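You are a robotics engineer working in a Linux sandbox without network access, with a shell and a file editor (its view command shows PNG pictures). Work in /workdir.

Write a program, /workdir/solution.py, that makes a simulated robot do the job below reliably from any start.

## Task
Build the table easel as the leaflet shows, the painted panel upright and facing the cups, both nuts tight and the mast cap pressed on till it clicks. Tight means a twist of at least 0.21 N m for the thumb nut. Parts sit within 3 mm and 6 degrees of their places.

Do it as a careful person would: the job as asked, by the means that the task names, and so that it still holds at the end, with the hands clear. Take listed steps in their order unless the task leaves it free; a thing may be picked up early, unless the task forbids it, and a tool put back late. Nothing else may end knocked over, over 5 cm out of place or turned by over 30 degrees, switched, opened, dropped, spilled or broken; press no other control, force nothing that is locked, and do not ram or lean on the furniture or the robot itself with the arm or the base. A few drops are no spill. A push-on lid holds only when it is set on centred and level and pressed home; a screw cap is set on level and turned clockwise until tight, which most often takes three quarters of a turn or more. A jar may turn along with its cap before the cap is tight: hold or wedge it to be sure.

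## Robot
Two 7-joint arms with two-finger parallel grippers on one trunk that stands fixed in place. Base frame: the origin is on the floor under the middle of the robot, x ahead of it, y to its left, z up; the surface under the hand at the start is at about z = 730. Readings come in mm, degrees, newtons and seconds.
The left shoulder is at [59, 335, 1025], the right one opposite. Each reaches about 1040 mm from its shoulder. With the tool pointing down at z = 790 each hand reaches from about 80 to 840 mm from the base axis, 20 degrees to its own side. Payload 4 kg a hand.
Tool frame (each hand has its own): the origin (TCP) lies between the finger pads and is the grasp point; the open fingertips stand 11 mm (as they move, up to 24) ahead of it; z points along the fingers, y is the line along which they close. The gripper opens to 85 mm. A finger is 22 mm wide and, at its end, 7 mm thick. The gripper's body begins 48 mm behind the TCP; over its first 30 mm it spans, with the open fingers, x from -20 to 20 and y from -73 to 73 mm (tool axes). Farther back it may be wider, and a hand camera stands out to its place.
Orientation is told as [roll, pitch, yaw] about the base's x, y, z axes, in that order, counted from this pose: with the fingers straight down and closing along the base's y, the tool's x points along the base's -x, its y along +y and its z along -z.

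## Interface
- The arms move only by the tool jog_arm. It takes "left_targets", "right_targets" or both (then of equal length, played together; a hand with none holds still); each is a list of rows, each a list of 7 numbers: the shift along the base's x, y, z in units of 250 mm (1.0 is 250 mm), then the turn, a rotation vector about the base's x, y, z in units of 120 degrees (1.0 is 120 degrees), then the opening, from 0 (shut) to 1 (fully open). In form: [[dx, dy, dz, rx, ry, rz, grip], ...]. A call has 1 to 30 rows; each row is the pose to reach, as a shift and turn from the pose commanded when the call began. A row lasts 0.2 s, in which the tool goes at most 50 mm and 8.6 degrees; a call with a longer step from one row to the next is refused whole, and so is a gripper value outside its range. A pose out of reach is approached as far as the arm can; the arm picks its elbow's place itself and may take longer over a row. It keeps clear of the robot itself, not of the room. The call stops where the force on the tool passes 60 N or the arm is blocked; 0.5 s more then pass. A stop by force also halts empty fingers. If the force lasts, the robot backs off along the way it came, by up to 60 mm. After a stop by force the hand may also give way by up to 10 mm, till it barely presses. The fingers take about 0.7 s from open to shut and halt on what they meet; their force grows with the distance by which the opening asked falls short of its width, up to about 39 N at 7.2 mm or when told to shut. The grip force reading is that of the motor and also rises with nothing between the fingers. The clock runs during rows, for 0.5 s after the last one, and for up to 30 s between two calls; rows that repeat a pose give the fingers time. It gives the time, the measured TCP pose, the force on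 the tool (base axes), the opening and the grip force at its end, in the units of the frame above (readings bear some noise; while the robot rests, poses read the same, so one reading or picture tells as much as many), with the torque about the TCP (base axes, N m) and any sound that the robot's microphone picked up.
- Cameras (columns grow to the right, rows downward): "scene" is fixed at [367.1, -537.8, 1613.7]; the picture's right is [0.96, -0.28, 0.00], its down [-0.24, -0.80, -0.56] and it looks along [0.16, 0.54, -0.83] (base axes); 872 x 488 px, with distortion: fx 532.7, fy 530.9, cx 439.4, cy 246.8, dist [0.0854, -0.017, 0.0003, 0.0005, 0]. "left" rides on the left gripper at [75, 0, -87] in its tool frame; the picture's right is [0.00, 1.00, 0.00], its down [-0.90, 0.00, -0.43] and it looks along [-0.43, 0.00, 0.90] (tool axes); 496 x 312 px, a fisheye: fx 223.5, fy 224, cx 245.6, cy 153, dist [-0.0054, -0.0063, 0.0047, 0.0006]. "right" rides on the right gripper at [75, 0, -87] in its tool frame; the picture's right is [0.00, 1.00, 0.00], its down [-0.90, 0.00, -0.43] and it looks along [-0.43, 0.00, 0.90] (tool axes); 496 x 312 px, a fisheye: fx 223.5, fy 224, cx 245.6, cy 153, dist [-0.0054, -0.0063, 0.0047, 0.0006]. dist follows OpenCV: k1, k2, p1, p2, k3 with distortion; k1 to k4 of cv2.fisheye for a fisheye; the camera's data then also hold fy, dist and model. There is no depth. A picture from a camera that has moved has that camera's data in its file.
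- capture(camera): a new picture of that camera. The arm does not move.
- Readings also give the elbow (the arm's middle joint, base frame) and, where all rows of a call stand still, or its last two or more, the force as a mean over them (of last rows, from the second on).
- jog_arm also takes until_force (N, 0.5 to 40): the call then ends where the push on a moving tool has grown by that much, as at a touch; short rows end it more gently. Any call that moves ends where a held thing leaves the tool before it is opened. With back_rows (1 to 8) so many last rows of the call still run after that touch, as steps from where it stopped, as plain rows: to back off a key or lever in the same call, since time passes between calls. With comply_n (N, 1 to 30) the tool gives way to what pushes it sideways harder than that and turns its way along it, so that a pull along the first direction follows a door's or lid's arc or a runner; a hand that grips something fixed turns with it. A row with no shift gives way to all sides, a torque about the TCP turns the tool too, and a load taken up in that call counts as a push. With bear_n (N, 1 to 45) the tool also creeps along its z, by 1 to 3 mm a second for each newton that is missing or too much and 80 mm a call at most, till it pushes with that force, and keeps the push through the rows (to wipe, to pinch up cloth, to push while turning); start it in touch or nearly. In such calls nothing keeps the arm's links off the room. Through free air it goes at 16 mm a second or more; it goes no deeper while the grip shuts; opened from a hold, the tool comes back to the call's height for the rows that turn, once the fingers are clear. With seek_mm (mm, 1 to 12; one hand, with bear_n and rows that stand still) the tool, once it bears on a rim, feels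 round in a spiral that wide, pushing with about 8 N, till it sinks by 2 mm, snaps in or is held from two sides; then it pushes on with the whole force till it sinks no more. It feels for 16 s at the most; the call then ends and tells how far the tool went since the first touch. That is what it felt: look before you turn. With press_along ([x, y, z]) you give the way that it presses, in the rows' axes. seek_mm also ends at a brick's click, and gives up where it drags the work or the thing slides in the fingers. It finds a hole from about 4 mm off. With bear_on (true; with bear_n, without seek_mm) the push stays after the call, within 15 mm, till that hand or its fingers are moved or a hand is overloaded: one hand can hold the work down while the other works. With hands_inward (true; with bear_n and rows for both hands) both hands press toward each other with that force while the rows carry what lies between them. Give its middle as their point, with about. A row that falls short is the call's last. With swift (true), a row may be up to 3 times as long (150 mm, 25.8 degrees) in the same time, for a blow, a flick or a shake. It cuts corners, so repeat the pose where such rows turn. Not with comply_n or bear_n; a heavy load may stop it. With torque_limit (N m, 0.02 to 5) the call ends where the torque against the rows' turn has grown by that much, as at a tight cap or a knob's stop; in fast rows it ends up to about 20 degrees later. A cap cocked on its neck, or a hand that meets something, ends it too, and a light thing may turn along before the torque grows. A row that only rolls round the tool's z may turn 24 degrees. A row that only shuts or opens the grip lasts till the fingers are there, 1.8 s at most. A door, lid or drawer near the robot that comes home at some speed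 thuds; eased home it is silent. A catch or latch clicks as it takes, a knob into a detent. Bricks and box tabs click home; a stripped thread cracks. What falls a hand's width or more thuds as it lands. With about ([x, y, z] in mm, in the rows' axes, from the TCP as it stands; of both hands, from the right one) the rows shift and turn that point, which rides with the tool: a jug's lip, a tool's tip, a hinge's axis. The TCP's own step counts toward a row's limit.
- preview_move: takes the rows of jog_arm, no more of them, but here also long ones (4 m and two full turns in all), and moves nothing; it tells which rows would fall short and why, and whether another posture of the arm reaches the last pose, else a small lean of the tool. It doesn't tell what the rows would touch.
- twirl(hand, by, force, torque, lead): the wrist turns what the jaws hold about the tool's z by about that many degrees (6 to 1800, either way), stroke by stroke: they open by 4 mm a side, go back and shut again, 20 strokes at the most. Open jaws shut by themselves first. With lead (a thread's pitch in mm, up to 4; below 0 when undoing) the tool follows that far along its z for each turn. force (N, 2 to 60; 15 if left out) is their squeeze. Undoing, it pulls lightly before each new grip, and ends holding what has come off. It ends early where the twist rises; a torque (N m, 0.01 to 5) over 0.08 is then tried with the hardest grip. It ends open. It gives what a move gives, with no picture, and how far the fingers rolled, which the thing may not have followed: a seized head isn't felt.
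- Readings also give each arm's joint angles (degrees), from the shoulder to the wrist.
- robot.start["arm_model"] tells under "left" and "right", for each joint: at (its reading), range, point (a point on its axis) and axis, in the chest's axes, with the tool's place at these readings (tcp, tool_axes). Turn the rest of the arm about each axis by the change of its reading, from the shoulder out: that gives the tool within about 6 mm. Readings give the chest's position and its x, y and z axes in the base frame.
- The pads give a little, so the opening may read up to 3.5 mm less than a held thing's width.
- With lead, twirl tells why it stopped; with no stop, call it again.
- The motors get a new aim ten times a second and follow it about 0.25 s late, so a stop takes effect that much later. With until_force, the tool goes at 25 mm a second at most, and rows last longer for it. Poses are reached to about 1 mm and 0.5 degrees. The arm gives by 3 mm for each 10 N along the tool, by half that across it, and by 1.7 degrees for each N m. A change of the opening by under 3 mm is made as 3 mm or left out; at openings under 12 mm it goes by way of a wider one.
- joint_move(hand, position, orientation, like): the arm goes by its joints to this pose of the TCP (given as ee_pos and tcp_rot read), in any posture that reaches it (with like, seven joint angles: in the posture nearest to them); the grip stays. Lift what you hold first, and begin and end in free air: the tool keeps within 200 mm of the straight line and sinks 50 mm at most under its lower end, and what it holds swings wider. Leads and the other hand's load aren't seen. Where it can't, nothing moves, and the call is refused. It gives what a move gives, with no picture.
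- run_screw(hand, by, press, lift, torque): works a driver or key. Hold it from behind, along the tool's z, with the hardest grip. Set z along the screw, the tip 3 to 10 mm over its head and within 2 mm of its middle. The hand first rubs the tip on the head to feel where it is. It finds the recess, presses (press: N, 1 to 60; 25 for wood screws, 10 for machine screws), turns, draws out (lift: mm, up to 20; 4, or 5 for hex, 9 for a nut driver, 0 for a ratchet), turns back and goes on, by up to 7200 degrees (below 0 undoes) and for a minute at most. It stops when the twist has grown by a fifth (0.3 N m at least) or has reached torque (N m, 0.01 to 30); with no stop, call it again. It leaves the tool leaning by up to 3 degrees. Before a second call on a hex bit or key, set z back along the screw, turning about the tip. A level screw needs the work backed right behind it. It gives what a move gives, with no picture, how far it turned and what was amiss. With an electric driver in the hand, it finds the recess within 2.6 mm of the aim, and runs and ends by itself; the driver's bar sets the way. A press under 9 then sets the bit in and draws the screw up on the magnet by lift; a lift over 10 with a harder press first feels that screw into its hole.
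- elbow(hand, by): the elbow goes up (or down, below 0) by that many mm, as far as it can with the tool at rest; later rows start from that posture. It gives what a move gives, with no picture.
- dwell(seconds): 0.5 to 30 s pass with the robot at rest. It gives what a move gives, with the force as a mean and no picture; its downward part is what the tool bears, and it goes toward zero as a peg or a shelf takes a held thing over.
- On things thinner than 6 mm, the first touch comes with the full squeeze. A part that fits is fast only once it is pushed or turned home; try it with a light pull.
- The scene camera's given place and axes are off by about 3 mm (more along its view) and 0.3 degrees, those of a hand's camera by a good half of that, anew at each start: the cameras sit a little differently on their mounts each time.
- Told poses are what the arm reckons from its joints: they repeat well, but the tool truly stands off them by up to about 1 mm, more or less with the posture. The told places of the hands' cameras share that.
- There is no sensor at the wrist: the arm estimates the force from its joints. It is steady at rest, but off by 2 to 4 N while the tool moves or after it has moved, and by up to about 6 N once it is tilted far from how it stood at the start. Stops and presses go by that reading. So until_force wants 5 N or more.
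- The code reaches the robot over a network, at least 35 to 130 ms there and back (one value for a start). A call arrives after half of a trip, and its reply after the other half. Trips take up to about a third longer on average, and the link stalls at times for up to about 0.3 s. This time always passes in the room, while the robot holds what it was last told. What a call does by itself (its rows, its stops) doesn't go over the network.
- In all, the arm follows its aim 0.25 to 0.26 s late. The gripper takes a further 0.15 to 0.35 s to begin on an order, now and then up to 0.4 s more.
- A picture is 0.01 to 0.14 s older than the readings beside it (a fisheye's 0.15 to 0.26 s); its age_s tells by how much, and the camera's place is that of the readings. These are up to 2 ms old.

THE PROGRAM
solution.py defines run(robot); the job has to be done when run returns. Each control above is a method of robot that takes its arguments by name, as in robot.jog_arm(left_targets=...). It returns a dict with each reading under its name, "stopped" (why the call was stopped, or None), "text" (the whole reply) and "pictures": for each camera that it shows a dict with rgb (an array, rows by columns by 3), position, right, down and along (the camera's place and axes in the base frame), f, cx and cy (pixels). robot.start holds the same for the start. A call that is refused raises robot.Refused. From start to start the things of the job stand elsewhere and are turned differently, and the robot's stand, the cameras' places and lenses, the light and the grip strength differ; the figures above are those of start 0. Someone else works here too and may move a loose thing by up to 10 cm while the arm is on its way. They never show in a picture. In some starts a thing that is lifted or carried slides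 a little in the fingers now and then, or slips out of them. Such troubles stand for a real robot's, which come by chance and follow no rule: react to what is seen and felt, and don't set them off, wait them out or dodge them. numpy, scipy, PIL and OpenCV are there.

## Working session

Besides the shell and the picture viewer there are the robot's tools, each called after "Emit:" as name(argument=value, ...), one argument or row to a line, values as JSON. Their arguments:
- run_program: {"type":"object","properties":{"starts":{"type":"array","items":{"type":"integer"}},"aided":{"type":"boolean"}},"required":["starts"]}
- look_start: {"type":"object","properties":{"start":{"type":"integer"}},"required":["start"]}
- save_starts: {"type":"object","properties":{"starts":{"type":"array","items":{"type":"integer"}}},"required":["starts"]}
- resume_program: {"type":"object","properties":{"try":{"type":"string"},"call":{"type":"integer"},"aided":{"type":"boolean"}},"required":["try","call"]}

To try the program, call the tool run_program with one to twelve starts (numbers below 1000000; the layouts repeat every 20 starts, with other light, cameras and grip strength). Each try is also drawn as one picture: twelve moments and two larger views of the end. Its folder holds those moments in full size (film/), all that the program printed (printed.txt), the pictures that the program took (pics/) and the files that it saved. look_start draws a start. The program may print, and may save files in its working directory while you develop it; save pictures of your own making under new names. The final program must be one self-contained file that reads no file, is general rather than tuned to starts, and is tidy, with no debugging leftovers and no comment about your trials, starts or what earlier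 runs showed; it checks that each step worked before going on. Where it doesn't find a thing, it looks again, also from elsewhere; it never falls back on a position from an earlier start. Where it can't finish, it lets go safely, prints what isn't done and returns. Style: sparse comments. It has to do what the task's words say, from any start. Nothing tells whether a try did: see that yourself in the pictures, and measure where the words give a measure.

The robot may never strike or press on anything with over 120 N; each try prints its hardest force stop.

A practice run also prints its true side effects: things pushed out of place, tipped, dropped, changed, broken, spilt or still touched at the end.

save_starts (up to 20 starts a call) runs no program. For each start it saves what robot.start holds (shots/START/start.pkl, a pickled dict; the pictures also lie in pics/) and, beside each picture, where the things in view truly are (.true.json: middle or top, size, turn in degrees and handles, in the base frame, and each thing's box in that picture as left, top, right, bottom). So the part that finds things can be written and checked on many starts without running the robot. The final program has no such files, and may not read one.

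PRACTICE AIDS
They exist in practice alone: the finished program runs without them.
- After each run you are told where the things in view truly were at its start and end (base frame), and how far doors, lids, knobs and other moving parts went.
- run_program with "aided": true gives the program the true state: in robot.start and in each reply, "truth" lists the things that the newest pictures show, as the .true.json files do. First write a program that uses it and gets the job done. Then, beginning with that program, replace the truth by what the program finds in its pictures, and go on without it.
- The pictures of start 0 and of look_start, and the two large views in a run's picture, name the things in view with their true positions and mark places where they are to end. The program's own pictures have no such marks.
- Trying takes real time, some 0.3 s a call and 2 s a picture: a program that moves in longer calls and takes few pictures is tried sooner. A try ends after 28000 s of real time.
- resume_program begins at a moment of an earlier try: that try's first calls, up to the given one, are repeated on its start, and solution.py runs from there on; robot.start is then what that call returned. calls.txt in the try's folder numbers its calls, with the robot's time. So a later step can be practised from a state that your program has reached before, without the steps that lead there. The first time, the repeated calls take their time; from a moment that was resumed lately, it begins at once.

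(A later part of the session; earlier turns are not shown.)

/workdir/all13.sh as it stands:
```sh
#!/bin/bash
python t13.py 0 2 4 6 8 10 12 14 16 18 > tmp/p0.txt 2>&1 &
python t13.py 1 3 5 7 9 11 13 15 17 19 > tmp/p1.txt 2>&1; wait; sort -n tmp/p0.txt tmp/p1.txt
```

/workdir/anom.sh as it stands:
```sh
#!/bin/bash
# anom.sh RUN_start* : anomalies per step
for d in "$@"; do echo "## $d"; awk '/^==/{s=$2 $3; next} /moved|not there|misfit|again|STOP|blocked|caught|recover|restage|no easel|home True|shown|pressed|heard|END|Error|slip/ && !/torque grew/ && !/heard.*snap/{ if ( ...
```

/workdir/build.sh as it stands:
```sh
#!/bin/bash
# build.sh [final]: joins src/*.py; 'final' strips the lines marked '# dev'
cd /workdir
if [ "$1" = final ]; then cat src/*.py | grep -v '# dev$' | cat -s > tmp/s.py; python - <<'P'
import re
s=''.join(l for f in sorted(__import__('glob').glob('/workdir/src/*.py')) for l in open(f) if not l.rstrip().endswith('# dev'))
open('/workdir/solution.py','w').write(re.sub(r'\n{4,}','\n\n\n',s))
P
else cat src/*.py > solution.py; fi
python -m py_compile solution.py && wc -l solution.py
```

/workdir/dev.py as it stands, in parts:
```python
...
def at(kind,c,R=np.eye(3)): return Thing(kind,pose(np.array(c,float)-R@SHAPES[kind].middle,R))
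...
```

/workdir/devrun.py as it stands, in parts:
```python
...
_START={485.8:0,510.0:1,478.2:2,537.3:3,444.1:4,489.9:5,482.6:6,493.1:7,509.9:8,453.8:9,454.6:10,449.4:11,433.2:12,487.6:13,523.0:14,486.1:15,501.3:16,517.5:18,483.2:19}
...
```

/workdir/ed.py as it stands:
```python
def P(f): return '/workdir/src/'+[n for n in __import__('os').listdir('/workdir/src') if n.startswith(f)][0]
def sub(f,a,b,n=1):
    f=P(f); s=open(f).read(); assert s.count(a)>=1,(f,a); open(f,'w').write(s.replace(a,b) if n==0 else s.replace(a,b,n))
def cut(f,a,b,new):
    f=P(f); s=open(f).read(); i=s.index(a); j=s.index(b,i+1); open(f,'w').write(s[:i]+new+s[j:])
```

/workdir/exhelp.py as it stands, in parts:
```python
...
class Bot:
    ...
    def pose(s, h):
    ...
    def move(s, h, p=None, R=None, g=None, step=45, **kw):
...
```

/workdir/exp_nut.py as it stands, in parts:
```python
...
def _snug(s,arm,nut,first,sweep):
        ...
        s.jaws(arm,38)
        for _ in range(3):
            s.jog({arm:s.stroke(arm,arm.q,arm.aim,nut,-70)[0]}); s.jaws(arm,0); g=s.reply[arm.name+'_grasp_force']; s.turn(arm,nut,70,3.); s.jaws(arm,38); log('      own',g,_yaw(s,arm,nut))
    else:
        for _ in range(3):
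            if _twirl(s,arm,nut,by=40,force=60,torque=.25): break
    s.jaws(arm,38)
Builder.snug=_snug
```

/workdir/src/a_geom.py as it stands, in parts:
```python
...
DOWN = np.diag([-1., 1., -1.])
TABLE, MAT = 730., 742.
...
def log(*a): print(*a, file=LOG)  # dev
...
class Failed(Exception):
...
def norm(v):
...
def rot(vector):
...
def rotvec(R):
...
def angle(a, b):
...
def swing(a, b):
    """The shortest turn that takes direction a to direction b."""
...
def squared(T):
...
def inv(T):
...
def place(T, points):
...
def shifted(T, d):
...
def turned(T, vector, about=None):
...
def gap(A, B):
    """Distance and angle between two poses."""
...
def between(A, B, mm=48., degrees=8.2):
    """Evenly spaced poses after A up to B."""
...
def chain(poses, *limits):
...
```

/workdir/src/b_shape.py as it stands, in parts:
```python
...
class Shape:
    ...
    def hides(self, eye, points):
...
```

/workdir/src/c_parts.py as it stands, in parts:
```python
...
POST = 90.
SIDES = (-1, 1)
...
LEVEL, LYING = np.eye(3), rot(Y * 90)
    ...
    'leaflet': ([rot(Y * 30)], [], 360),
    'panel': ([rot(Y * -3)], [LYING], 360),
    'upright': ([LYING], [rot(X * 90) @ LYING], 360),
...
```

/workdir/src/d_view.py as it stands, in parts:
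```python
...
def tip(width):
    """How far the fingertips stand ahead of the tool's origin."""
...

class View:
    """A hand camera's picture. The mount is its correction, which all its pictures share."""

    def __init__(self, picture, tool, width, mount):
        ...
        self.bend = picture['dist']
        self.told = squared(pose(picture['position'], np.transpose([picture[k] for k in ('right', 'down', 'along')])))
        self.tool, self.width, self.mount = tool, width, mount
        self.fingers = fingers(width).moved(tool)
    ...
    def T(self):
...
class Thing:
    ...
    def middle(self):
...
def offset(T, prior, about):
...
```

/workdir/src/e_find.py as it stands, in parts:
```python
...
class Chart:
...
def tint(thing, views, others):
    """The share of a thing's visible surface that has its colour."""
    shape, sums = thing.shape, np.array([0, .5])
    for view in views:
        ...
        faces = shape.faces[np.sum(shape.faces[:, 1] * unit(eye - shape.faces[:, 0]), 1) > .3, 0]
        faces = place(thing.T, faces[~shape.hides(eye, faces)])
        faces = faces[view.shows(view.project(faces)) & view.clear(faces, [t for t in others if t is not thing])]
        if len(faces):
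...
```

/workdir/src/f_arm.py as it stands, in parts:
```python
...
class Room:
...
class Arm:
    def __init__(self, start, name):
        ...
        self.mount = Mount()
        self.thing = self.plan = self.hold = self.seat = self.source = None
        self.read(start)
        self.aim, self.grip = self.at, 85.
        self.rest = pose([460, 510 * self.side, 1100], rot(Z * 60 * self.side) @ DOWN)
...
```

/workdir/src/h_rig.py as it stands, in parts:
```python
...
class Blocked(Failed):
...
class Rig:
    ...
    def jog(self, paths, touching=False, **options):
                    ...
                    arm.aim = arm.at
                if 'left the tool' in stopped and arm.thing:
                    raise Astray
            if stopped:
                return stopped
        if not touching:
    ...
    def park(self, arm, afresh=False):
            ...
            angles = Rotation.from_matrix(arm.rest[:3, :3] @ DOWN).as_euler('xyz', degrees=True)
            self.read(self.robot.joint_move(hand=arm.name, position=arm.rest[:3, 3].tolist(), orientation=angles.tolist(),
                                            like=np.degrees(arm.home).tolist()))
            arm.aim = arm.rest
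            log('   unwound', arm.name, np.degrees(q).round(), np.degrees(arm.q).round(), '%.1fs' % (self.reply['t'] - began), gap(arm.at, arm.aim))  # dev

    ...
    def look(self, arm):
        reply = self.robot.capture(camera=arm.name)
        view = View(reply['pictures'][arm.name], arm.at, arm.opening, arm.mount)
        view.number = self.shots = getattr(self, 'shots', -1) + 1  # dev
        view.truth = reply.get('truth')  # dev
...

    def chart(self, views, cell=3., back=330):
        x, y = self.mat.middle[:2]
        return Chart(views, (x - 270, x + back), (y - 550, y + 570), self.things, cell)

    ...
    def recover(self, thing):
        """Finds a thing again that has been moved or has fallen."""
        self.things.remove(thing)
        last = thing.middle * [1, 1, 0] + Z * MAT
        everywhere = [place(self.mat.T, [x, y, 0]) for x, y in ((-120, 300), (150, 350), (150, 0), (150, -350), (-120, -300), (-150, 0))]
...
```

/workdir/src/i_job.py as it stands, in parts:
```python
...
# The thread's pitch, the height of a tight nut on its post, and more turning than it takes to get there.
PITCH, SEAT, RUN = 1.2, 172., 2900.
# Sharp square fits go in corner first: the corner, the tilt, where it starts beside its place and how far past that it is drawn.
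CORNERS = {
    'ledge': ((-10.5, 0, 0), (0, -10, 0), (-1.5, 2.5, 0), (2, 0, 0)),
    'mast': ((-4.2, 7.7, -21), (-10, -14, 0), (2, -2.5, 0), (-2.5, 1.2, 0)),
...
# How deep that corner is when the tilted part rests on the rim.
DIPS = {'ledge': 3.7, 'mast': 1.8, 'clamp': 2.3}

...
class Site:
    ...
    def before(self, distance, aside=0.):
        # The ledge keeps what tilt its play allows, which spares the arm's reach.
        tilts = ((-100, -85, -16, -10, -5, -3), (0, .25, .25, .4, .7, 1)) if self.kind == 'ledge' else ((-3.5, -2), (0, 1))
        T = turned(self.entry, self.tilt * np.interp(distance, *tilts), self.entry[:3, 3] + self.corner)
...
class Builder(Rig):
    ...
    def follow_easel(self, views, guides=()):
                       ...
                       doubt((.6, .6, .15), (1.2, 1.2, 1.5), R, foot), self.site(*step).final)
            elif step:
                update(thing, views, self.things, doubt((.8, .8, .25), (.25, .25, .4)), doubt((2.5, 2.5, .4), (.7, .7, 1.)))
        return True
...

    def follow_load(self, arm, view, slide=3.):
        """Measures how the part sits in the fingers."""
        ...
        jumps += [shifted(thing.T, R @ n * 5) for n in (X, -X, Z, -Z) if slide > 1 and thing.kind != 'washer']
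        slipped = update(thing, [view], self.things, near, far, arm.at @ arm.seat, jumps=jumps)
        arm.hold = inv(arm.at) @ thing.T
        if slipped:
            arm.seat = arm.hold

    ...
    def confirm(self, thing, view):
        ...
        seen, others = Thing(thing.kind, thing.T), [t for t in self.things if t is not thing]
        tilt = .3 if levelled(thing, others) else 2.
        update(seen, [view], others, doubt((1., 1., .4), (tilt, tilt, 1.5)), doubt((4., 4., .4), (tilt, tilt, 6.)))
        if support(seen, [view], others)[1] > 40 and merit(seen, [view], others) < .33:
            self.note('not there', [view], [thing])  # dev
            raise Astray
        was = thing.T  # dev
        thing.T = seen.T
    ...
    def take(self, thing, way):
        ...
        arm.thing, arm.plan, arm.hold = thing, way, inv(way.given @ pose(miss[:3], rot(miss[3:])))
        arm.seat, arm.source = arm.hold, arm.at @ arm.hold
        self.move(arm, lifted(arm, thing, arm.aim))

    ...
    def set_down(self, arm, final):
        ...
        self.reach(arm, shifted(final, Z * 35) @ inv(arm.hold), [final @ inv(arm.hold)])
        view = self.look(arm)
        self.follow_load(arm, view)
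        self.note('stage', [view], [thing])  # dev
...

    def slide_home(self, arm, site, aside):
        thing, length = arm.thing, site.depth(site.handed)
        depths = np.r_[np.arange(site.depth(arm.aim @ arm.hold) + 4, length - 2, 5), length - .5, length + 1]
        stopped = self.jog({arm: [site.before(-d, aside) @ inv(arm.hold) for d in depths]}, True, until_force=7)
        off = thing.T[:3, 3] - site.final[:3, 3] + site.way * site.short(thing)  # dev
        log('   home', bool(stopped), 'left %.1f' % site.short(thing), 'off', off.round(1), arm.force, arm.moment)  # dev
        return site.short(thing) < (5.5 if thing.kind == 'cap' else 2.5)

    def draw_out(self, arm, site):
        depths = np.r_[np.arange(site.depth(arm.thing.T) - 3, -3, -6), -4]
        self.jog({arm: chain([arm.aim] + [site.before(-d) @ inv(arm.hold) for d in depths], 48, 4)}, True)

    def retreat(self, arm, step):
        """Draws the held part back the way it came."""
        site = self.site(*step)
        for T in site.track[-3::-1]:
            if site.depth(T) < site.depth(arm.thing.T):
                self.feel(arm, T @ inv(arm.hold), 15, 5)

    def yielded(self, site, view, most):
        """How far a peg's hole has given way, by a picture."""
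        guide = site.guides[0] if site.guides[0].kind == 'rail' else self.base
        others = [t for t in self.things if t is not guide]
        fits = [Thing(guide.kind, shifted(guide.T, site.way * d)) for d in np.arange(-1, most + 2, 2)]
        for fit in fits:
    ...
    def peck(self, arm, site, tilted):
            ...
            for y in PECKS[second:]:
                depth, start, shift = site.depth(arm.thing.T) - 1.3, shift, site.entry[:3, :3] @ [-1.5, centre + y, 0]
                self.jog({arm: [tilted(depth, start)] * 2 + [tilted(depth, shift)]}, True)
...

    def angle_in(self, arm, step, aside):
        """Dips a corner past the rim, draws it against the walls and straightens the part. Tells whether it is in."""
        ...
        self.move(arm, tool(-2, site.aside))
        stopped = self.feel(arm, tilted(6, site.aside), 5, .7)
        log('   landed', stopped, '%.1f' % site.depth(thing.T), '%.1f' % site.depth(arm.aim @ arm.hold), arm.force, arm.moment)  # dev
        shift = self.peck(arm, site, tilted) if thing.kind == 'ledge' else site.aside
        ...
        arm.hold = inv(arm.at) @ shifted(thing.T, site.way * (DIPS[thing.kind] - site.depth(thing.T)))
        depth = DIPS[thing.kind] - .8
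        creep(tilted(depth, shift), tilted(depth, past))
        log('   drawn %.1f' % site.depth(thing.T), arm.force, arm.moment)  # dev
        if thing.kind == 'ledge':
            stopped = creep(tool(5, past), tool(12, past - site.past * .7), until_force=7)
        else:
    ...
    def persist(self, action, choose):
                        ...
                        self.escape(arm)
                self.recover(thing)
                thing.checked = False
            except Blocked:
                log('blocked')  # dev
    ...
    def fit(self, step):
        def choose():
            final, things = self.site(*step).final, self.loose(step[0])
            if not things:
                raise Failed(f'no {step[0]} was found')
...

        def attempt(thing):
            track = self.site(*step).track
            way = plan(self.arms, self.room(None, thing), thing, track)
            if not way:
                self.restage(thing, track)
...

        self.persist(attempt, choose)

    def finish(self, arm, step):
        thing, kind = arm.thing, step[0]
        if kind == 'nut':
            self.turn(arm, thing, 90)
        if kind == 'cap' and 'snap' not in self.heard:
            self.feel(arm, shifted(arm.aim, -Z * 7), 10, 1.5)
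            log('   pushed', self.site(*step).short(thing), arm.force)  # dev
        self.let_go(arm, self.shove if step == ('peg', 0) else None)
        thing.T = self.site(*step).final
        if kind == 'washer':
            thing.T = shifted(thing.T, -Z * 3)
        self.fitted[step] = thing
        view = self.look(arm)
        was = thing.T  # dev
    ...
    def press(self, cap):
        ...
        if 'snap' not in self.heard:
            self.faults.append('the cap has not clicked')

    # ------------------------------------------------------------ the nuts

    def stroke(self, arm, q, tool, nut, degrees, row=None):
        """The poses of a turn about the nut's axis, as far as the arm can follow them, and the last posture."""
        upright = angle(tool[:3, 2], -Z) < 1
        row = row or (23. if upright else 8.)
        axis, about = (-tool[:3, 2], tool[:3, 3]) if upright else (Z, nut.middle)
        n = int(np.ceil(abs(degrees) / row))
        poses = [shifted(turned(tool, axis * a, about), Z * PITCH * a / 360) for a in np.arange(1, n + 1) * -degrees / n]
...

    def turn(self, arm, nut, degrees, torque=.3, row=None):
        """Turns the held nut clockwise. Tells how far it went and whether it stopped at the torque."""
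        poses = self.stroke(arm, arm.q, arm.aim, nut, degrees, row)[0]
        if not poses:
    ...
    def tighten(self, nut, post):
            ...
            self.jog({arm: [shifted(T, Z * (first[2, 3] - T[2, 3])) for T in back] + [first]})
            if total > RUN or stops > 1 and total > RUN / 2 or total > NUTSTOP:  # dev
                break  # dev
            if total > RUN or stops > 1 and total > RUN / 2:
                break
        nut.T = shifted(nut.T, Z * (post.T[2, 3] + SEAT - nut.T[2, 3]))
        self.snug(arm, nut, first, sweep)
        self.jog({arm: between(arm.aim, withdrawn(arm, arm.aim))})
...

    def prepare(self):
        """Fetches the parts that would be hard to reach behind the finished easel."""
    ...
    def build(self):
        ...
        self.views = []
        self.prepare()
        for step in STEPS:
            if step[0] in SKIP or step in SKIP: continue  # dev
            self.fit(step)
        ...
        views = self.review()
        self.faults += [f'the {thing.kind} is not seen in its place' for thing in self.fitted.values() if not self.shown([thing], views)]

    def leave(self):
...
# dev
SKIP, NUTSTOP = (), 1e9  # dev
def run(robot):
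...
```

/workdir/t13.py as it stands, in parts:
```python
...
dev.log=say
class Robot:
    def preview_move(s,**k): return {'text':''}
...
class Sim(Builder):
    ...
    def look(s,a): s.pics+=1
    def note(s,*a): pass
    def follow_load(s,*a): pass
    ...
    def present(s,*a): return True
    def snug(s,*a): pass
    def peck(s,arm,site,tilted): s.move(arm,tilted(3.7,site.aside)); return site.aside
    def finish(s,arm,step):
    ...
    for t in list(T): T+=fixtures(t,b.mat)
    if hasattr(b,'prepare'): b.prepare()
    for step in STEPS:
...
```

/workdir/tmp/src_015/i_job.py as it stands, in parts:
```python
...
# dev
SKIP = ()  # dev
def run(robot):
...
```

```bash
cd /workdir && grep -n -A9 "^def doubt" src/d_view.py | cut -d- -f2- && python - <<'E'
from ed import *
# --- readings
sub('d',"        self.told = squared(pose(picture['position'], np.transpose([picture[k] for k in ('right', 'down', 'along')])))\n","        self.told = camera_pose(picture)\n")
sub('d',"class View:","def camera_pose(picture):\n    return squared(pose(picture['position'], np.transpose([picture[k] for k in ('right', 'down', 'along')])))\n\n\nclass View:")
sub('f',"        self.thing = self.plan = self.hold = self.seat = self.source = None\n        self.read(start)\n","        self.thing = self.plan = self.hold = self.seat = self.source = self.glimpse = None\n        self.read(start)\n        self.lenses = [inv(self.at) @ camera_pose(start['pictures'][name])]\n")
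sub('h',"""        view = View(reply['pictures'][arm.name], arm.at, arm.opening, arm.mount)
""","""        picture = reply['pictures'][arm.name]
        # The hand's pose and the camera's are two noisy readings of the same thing.
        arm.lenses.append(inv(arm.at) @ camera_pose(picture))
        lens = squared(np.mean(arm.lenses, 0))
        arm.at = squared((arm.at + camera_pose(picture) @ inv(lens)) / 2)
        if arm.thing:
            arm.thing.T = arm.at @ arm.hold
        view = View(picture, arm.at, arm.opening, arm.mount)
        view.told = arm.at @ lens
""")
# --- an empty hand that is believed to have lost something
sub('h',"""                if 'left the tool' in stopped and arm.thing:
                    raise Astray
            if stopped:
""","""            if 'left the tool' in stopped:
                if any(arm.thing for arm in paths):
                    raise Astray
                # Shut fingers that come away from a touch are taken to have lost something.
                here = min(range(first, count)[:size], key=lambda i: sum(np.hypot(*gap(path[i], arm.at)) for arm, path in paths.items()))
                return self.jog({arm: chain([arm.aim, *path[here:]]) for arm, path in paths.items()}, touching, **options)
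            if stopped:
""")
cut('h',"            self.read(self.robot.joint_move(","            log('   unwound'","""            for _ in range(3):
                with contextlib.suppress(self.robot.Refused):
                    self.read(self.robot.joint_move(hand=arm.name, position=arm.rest[:3, 3].tolist(), orientation=angles.tolist(),
                                                    like=np.degrees(arm.home).tolist()))
                    arm.aim = arm.rest if gap(arm.at, arm.rest)[0] < 3 else arm.at
                    break
            if gap(arm.aim, arm.rest)[0] > 20:
                raise Blocked(f'the {arm.name} arm could not be taken aside')
""")
cut('h','        self.things.remove(thing)\n        last','    def note(',"""        others = [t for t in self.things if t is not thing]
        # One that has not fallen may still stand about where it stood.
        self.things = others + [Thing(thing.kind, thing.T)] * (not thing.fallen or thing.kind == 'panel' and thing.T[2, 3] < MAT + 12)
        last = thing.middle * [1, 1, 0] + Z * MAT
        everywhere = [place(self.mat.T, [x, y, 0]) for x, y in ((-120, 300), (150, 350), (150, 0), (150, -350), (-120, -300), (-150, 0))]
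        views = []
        try:
            for spots in ([last, last], [last], sorted(everywhere, key=lambda p: norm(p - last))[:3], everywhere):
                for spot in spots:
                    views += filter(None, [self.vantage(spot, 260, views[-2:])])
                xs, ys = last[:2, None] + [-220, 220]
                chart = Chart(views, xs, ys, others) if len(spots) < 3 else self.chart(views, others=others)
                for found in search(chart, thing.kind, 1, others, thing.fallen):
                    thing.T, thing.views, thing.checked = found.T, views, False
                    self.note('recover', views, [thing])  # dev
                    return
        finally:
            self.things = others + [thing]
        raise Failed(f'the {thing.kind} was lost')

""")
sub('h',"""    def chart(self, views, cell=3., back=330):
        x, y = self.mat.middle[:2]
        return Chart(views, (x - 270, x + back), (y - 550, y + 570), self.things, cell)""","""    def chart(self, views, cell=3., back=330, others=None):
        x, y = self.mat.middle[:2]
        return Chart(views, (x - 270, x + back), (y - 550, y + 570), others or self.things, cell)""")
# --- panel
sub('c',"'panel': ([rot(Y * -3)], [LYING], 360),","'panel': ([rot(Y * -4)], [LYING], 360),")
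sub('e',"shape, sums = thing.shape, np.array([0, .5])","shape, sums = thing.shape, np.array([.2, .5])")
sub('e',"        faces = place(thing.T, faces[~shape.hides(eye, faces)])\n","        # The panel's edges are bare wood.\n        faces = place(thing.T, faces[~shape.hides(eye, faces) & ((thing.kind != 'panel') | (faces[:, 0] < -1.9))])\n")
sub('i',"""        tilt = .3 if levelled(thing, others) else 2.
        update(seen, [view], others, doubt((1., 1., .4), (tilt, tilt, 1.5)), doubt((4., 4., .4), (tilt, tilt, 6.)))
""","""        tilt = .3 if levelled(thing, others) else 2.
        if thing.kind == 'panel':
            self.follow_lean(seen, [view], others)
        else:
            update(seen, [view], others, doubt((1., 1., .4), (tilt, tilt, 1.5)), doubt((4., 4., .4), (tilt, tilt, 6.)))
""")
sub('i',"    def follow_load(self, arm, view, slide=3.):",'''    def follow_lean(self, panel, views, others):
        """Measures how the panel leans on its foot."""
        foot, across = panel.T[:3, 3], panel.T[:3, 1]
        erect = turned(panel.T, rotvec(swing(panel.T[:3, 2], Z)))
        near, far = (doubt((d, d, .4), (.3, lean, .7), panel.T[:3, :3], foot - panel.middle) for d, lean in ((.7, 1.), (1.5, 5.)))
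        update(panel, views, others, near, far, jumps=[turned(erect, across * a) for a in (-5, -2.5, 0, 2.5, 5)])

    def follow_load(self, arm, view, slide=3.):''')
sub('i',"""            elif step:
                update(""","""            elif thing.kind == 'panel':
                self.follow_lean(thing, views, self.things)
            elif step:
                update(""")
# --- held parts
sub('i',"""        slipped = update(thing, [view], self.things, near, far, arm.at @ arm.seat, jumps=jumps)
        arm.hold = inv(arm.at) @ thing.T
        if slipped:
""","""        old, hold = arm.glimpse

        def credible(T):
            stayed, moved = (resemblance(thing.kind, old, old.tool @ hold, view, P) for P in (arm.at @ hold, T))
            log('   slip? %.2f %.2f' % (stayed, moved), offset(T, arm.at @ hold, thing.shape.middle).round(1))  # dev
            return stayed < max(.7, moved)

        slipped = update(thing, [view], self.things, near, far, arm.at @ arm.seat, jumps=jumps, credible=credible)
        arm.hold = inv(arm.at) @ thing.T
        arm.glimpse = view, arm.hold
        if slipped:
""")
sub('i',"""        arm.seat, arm.source = arm.hold, arm.at @ arm.hold
""","""        arm.seat, arm.source, arm.glimpse = arm.hold, arm.at @ arm.hold, (self.look(arm), arm.hold)
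""")
# --- ledge
sub('i',"'ledge': ((-10.5, 0, 0), (0, -10, 0), (-1.5, 2.5, 0), (2, 0, 0)),","'ledge': ((-10.5, 0, 0), (0, -15, 0), (-2, 2.5, 0), (2, 0, 0)),")
sub('i',"DIPS = {'ledge': 3.7,","DIPS = {'ledge': 5.4,")
sub('i',"((-100, -85, -16, -10, -5, -3), (0, .25, .25, .4, .7, 1))","((-100, -85, -16, -10, -6, -3.5), (0, .17, .17, .27, .45, 1))")
cut('i',"    def slide_home(","    def retreat(",'''    def slide_home(self, arm, site, aside):
        """Pushes a part on to its seat. Tells whether it is in far enough to be let go."""
        thing, length = arm.thing, site.depth(site.handed)
        for force in (7, 10, 11, 12):
            start = site.depth(thing.T)
            depths = np.r_[np.arange(start + 4, length - 2, 5), length - .5, length + 1]
            stopped = self.jog({arm: [site.before(-d, aside) @ inv(arm.hold) for d in depths]}, True, until_force=force)
            off = thing.T[:3, 3] - site.final[:3, 3] + site.way * site.short(thing)  # dev
            log('   home', bool(stopped), 'left %.1f' % site.short(thing), 'off', off.round(1), arm.force, arm.moment)  # dev
            if site.short(thing) < (5.5 if thing.kind == 'cap' else 2.5):
                return True
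            if site.depth(thing.T) < 5 or force > 7 and site.depth(thing.T) < start + 3.5:
                break
            # The force reading is unsteady, so a stop is tried again.
            self.jog({arm: [shifted(arm.aim, -site.way * 1.5)]}, True)
        # A part that only binds in the fingers sinks home by itself.
        return site.depth(thing.T) > 6

    def draw_out(self, arm, site):
        depth = max(site.depth(arm.thing.T), 0)
        clear = shifted(site.before(-2 * depth), -site.way * (2 * depth + 2))
        self.jog({arm: chain([arm.aim, clear @ inv(arm.hold), site.before(4) @ inv(arm.hold)], 5, 4)}, True)

''')
cut('i',"                depth, start, shift = site.depth(arm.thing.T) - 1.3","    def angle_in(","""                depth, start, shift = site.depth(arm.thing.T) - 2.7, shift, site.aside + site.entry[:3, 1] * (centre + y - 2.5)
                self.jog({arm: [tilted(depth, start)] * 2 + [tilted(depth, shift)]}, True)
                self.feel(arm, tilted(top + 8, shift), 7, 1.5)
                top, sunk = min(top, site.depth(arm.thing.T)), site.depth(arm.thing.T) - top
                log('   peck %.1f %.1f sunk %.1f' % (centre + y, (arm.thing.T[:3, 3] - site.entry[:3, 3]) @ site.entry[:3, 1], sunk), arm.force, arm.moment)  # dev
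                if sunk > 3.8:
                    return shift
                # One post is in and now leans along with the ledge.
                if sunk > 1.5 and not second:
                    centre += y
                    break

""")
sub('i',"        stopped = self.feel(arm, tilted(6, site.aside), 5, .7)\n","        stopped = self.feel(arm, tilted(6, site.aside), 7 if thing.kind == 'ledge' else 5, .7)\n")
sub('i',"        depth = DIPS[thing.kind] - .8\n","        depth = DIPS[thing.kind] * .62\n")
sub('i',"creep(tool(5, past), tool(12, past - site.past * .7), until_force=7)","creep(*[tool(d, past - site.past * k) for d, k in ((5, 0), (6, 0), (9, .3), (12, .7))], until_force=9)")
# --- order of things after a part is let go
sub('i',"""            final, things = self.site(*step).final, self.loose(step[0])
            if not things:""","""            if step in self.fitted:
                return self.fitted[step]
            final, things = self.site(*step).final, self.loose(step[0])
            if not things:""")
sub('i',"""        def attempt(thing):
            track =""","""        def attempt(thing):
            if step in self.fitted:
                return True
            track =""")
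sub('i',"""        self.persist(attempt, choose)
""","""        self.persist(attempt, choose)
        if step[0] == 'nut':
            self.persist(lambda nut: self.tighten(nut, self.fitted['upright', step[1]]), choose)
        if step[0] == 'cap' and 'snap' not in self.heard:
            self.persist(self.press, choose)
""")
cut('i',"        self.let_go(arm, self.shove if","        view = self.look(arm)\n        was","""        try:
            self.let_go(arm, self.shove if step == ('peg', 0) else None)
        finally:
            thing.T = shifted(self.site(*step).final, -Z * 3 * (kind == 'washer'))
            self.fitted[step] = thing
""")
sub('i',"""        if kind == 'nut':
            self.tighten(thing, self.fitted['upright', step[1]])
        if kind == 'cap' and 'snap' not in self.heard:
            self.press(thing)
""","")
sub('i',"""            self.faults.append('the cap has not clicked')
""","""            self.faults.append('the cap has not clicked')
        return True
""")
sub('i',"""                self.recover(thing)
                thing.checked = False
""","""                self.recover(thing)
""")
cut('i',"            if total > RUN or stops > 1 and total > RUN / 2 or total > NUTSTOP","            if total > RUN or stops > 1 and total > RUN / 2:\n","")
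cut('i',"        self.snug(arm, nut, first, sweep)","    def prepare(",'''        if not self.snug(arm, nut, sweep):
            self.faults.append('a nut was not felt to be tight')
        self.jog({arm: between(arm.aim, withdrawn(arm, arm.aim))})
        self.note('tight', [self.look(arm)], [nut], total)  # dev
        return True

    def snug(self, arm, nut, sweep):
        """Gives a nut its last twist. Tells whether that was felt."""
        if angle(arm.aim[:3, 2], -Z) < 1:
            self.jog({arm: self.stroke(arm, arm.q, arm.aim, nut, sweep / 2)[0] or [arm.aim]})
            for _ in range(4):
                reply = self.robot.twirl(hand=arm.name, by=120, force=60, torque=TWIST)
                self.read(reply)
                arm.aim = arm.at
                log('   twirl', [l for l in reply['text'].split('\\n') if l.startswith(('fingers', 'strokes', 'stopped'))])  # dev
                if 'twist' in (reply['stopped'] or ''):
                    self.jaws(arm, 38)
                    return True
            self.jaws(arm, 38)
            return False
        first, felt = arm.aim, 0
        for _ in range(8):
            self.jaws(arm, 0)
            went, stopped = self.turn(arm, nut, min(sweep, 64), TWIST)
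            self.jaws(arm, 38)
            self.jog({arm: self.stroke(arm, arm.q, arm.aim, nut, -went)[0] + [first]})
            felt += stopped
            if felt > 2:
                return True
        return False

    def draw_near(self):
        """Draws a base that stands at the end of the arms' reach a little closer, by its two recesses."""
        base, way = self.base, -self.base.T[:3, 0]
        if all(min(arm.stretch(pose(place(base.T, [0, s * POST, 200]), DOWN)) for arm in self.arms) < REACH for s in SIDES):
            return
        room, hull = Room([t for t in self.things if t not in (self.mat, base)]), place(base.T, base.shape.hull + Z * 9)
        shift = max(itertools.takewhile(lambda d: not d or not room.touches(hull + way * d, np.full(len(hull), 8.)), range(0, 41, 5)))
        hook = pose((-80, 0, tip(65) - 5), DOWN)
        arm = min(self.arms, key=lambda a: a.stretch(base.T @ hook))
        self.use(arm)
        arm.grip = 65
        if shift > 10 and self.travel(arm, backed(base.T @ hook), [base.T @ hook]):
            self.follow_easel([self.look(arm)])
            tool = base.T @ hook
            self.move(arm, backed(tool, 15))
            if not self.feel(arm, tool):
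                self.feel(arm, shifted(tool, way * (shift + 9)), 20)
                base.T = shifted(base.T, way * max(way @ (arm.at[:3, 3] - tool[:3, 3]) - 9, 0))
                self.move(arm, shifted(arm.aim, -way * 5))
            self.move(arm, backed(arm.aim))
            self.review()

''')
sub('i',"PITCH, SEAT, RUN = 1.2, 172., 2900.\n","PITCH, SEAT, RUN = 1.2, 172., 2900.\nTWIST = .25\n")
sub('i',"        self.prepare()\n","        self.prepare()\n        self.draw_near()\n")
sub('i',"""        self.faults += [f'the {thing.kind} is not seen in its place' for thing in self.fitted.values() if not self.shown([thing], views)]
""","""        for thing in self.fitted.values():
            if not self.shown([thing], views) and not self.present(thing, views[-1]):
                self.faults.append(f'the {thing.kind} is not seen in its place')
""")
sub('i',"SKIP, NUTSTOP = (), 1e9  # dev","SKIP = ()  # dev")
sub('i',"    def stroke(self, arm, q, tool, nut, degrees, row=None):","    def stroke(self, arm, q, tool, nut, degrees):")
sub('i',"        row = row or (23. if upright else 8.)\n","")
sub('i',"n = int(np.ceil(abs(degrees) / row))","n = int(np.ceil(abs(degrees) / (23 if upright else 8)))")
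sub('i',"torque=.3, row=None):","torque=.3):")
sub('i',"nut, degrees, row)[0]","nut, degrees)[0]")
E
cat > trial.py <<'E'
G=globals(); exec(open('/workdir/devrun.py').read(), G)
n=_START.get(round(robot.start['left_ee_pos'][0],1))
log('start',n)
E
sed -i "s/    def snug(s,\*a): pass/    def snug(s,*a): return True\n    def review(s): return [None]/; s/tilted(3.7,/tilted(5.4,/; s/b.prepare()$/b.prepare(); b.width=0; b.target=b.base; b.draw_near(); out.append('x%.0f'%b.base.T[0,3])/; s/^class Robot:/class Robot:\n    class Refused(Exception): pass/" t13.py
./build.sh && ./all13.sh
```

```text
189:def doubt(shift, turn, R=np.eye(3), pivot=np.zeros(3)):
    """Information matrix from standard deviations along and about the axes R, at a pivot beside a thing's middle."""
    link = np.kron(np.eye(2), R.T) @ leverage(pivot)
    return link.T @ np.diag(np.r_[np.broadcast_to(shift, 3), np.broadcast_to(turn, 3)] ** -2.) @ link


def weighted(view, points, across, numbers, about, reach, step, rough):
    """Normal equations for the shift and turn that bring points onto the picture's edges. Each edge may be off as a whole."""
    found, strength, scale = view.edges(points, across, reach)
    weight = ramp(strength, 2.5, 10.5) / (1 + (found / (.3 * reach)) ** 2)
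2347 solution.py
0 [50.  0.] t738 p102 u4 cpu13 x661 HIT:clamp
1 [0. 0.] t699 p104 u2 cpu14 x611
2 [  0. 100.] t767 p116 u3 cpu18 R:cup x612 R:upright R:rail HIT:clamp
3 [-50. 100.] t733 p108 u1 cpu14 x561 R:upright HIT:clamp
4 [-100. -100.] t733 p106 u3 cpu26 x511 R:peg
5 [-50.   0.] t735 p108 u2 cpu23 x560 R:upright
6 [-50.   0.] t717 p107 u2 cpu15 x561 R:upright HIT:clamp
7 [50. 50.] t747 p105 u2 cpu17 x661 w0/200 HIT:clamp
8 [-50. -50.] t740 p108 u5 cpu11 R:cup x561
9 [ 50. 100.] t747 p109 u3 cpu11 R:cup x661 SHORT HIT:clamp
10 [-100.  100.] t763 p110 u2 cpu19 x511 R:upright
11 [-50. -50.] t719 p107 u5 cpu10 R:cup x561 HIT:clamp
12 [-50.   0.] t719 p106 u3 cpu19 x561 R:upright HIT:clamp
13 [50. 50.] t749 p104 u1 cpu14 x661 w0/200
14 [100. -50.] t751 p111 u3 cpu11 x671 R:upright HIT:clamp
15 [0. 0.] t715 p104 u4 cpu11 x611
16 [100.  50.] t919 p106 u2 cpu8 R:cup x686 w14/120
17 [50. 50.] t747 p102 u2 cpu10 x661 w0/200 HIT:clamp
18 [ 0. 50.] t774 p111 u1 cpu18 x611 R:upright R:upright SHORT
19 [-50. 100.] t815 p115 u3 cpu19 R:cup x561 R:upright R:upright SHORT HIT:clamp
```

```bash
cd /workdir && ls && cat trial.py && cat build.sh && wc -l src/*.py solution.py
```

```text
__pycache__
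all10.sh
all13.sh
anom.sh
base.py
build.sh
dev.py
devrun.py
ed.py
ex1.py
ex2.py
ex3.py
exhelp.py
exp_corner.py
exp_nut.py
kin.py
lg.sh
log.txt
mont.py
nv.py
pics
rect.py
runs
shots
show.sh
showall.sh
solution.py
src
start0
t1.py
t10.py
t11.py
t12.py
t13.py
t14.py
t15.py
t2.py
t20.py
t21.py
t22.py
t23.py
t24.py
t25.py
t26.py
t27.py
t28.py
t29.py
t3.py
t30.py
t31.py
t4.py
t5.py
t6.py
t7.py
t8.py
t9.py
tmp
trial.py
truth.py
G=globals(); exec(open('/workdir/devrun.py').read(), G)
n=_START.get(round(robot.start['left_ee_pos'][0],1))
log('start',n)
#!/bin/bash
# build.sh [final]: joins src/*.py; 'final' strips the lines marked '# dev'
cd /workdir
if [ "$1" = final ]; then cat src/*.py | grep -v '# dev$' | cat -s > tmp/s.py; python - <<'P'
import re
s=''.join(l for f in sorted(__import__('glob').glob('/workdir/src/*.py')) for l in open(f) if not l.rstrip().endswith('# dev'))
open('/workdir/solution.py','w').write(re.sub(r'\n{4,}','\n\n\n',s))
P
else cat src/*.py > solution.py; fi
python -m py_compile solution.py && wc -l solution.py
   107 src/a_geom.py
   188 src/b_shape.py
    71 src/c_parts.py
   267 src/d_view.py
   300 src/e_find.py
   190 src/f_arm.py
   155 src/g_plan.py
   318 src/h_rig.py
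   751 src/i_job.py
  2347 solution.py
  4694 total
```

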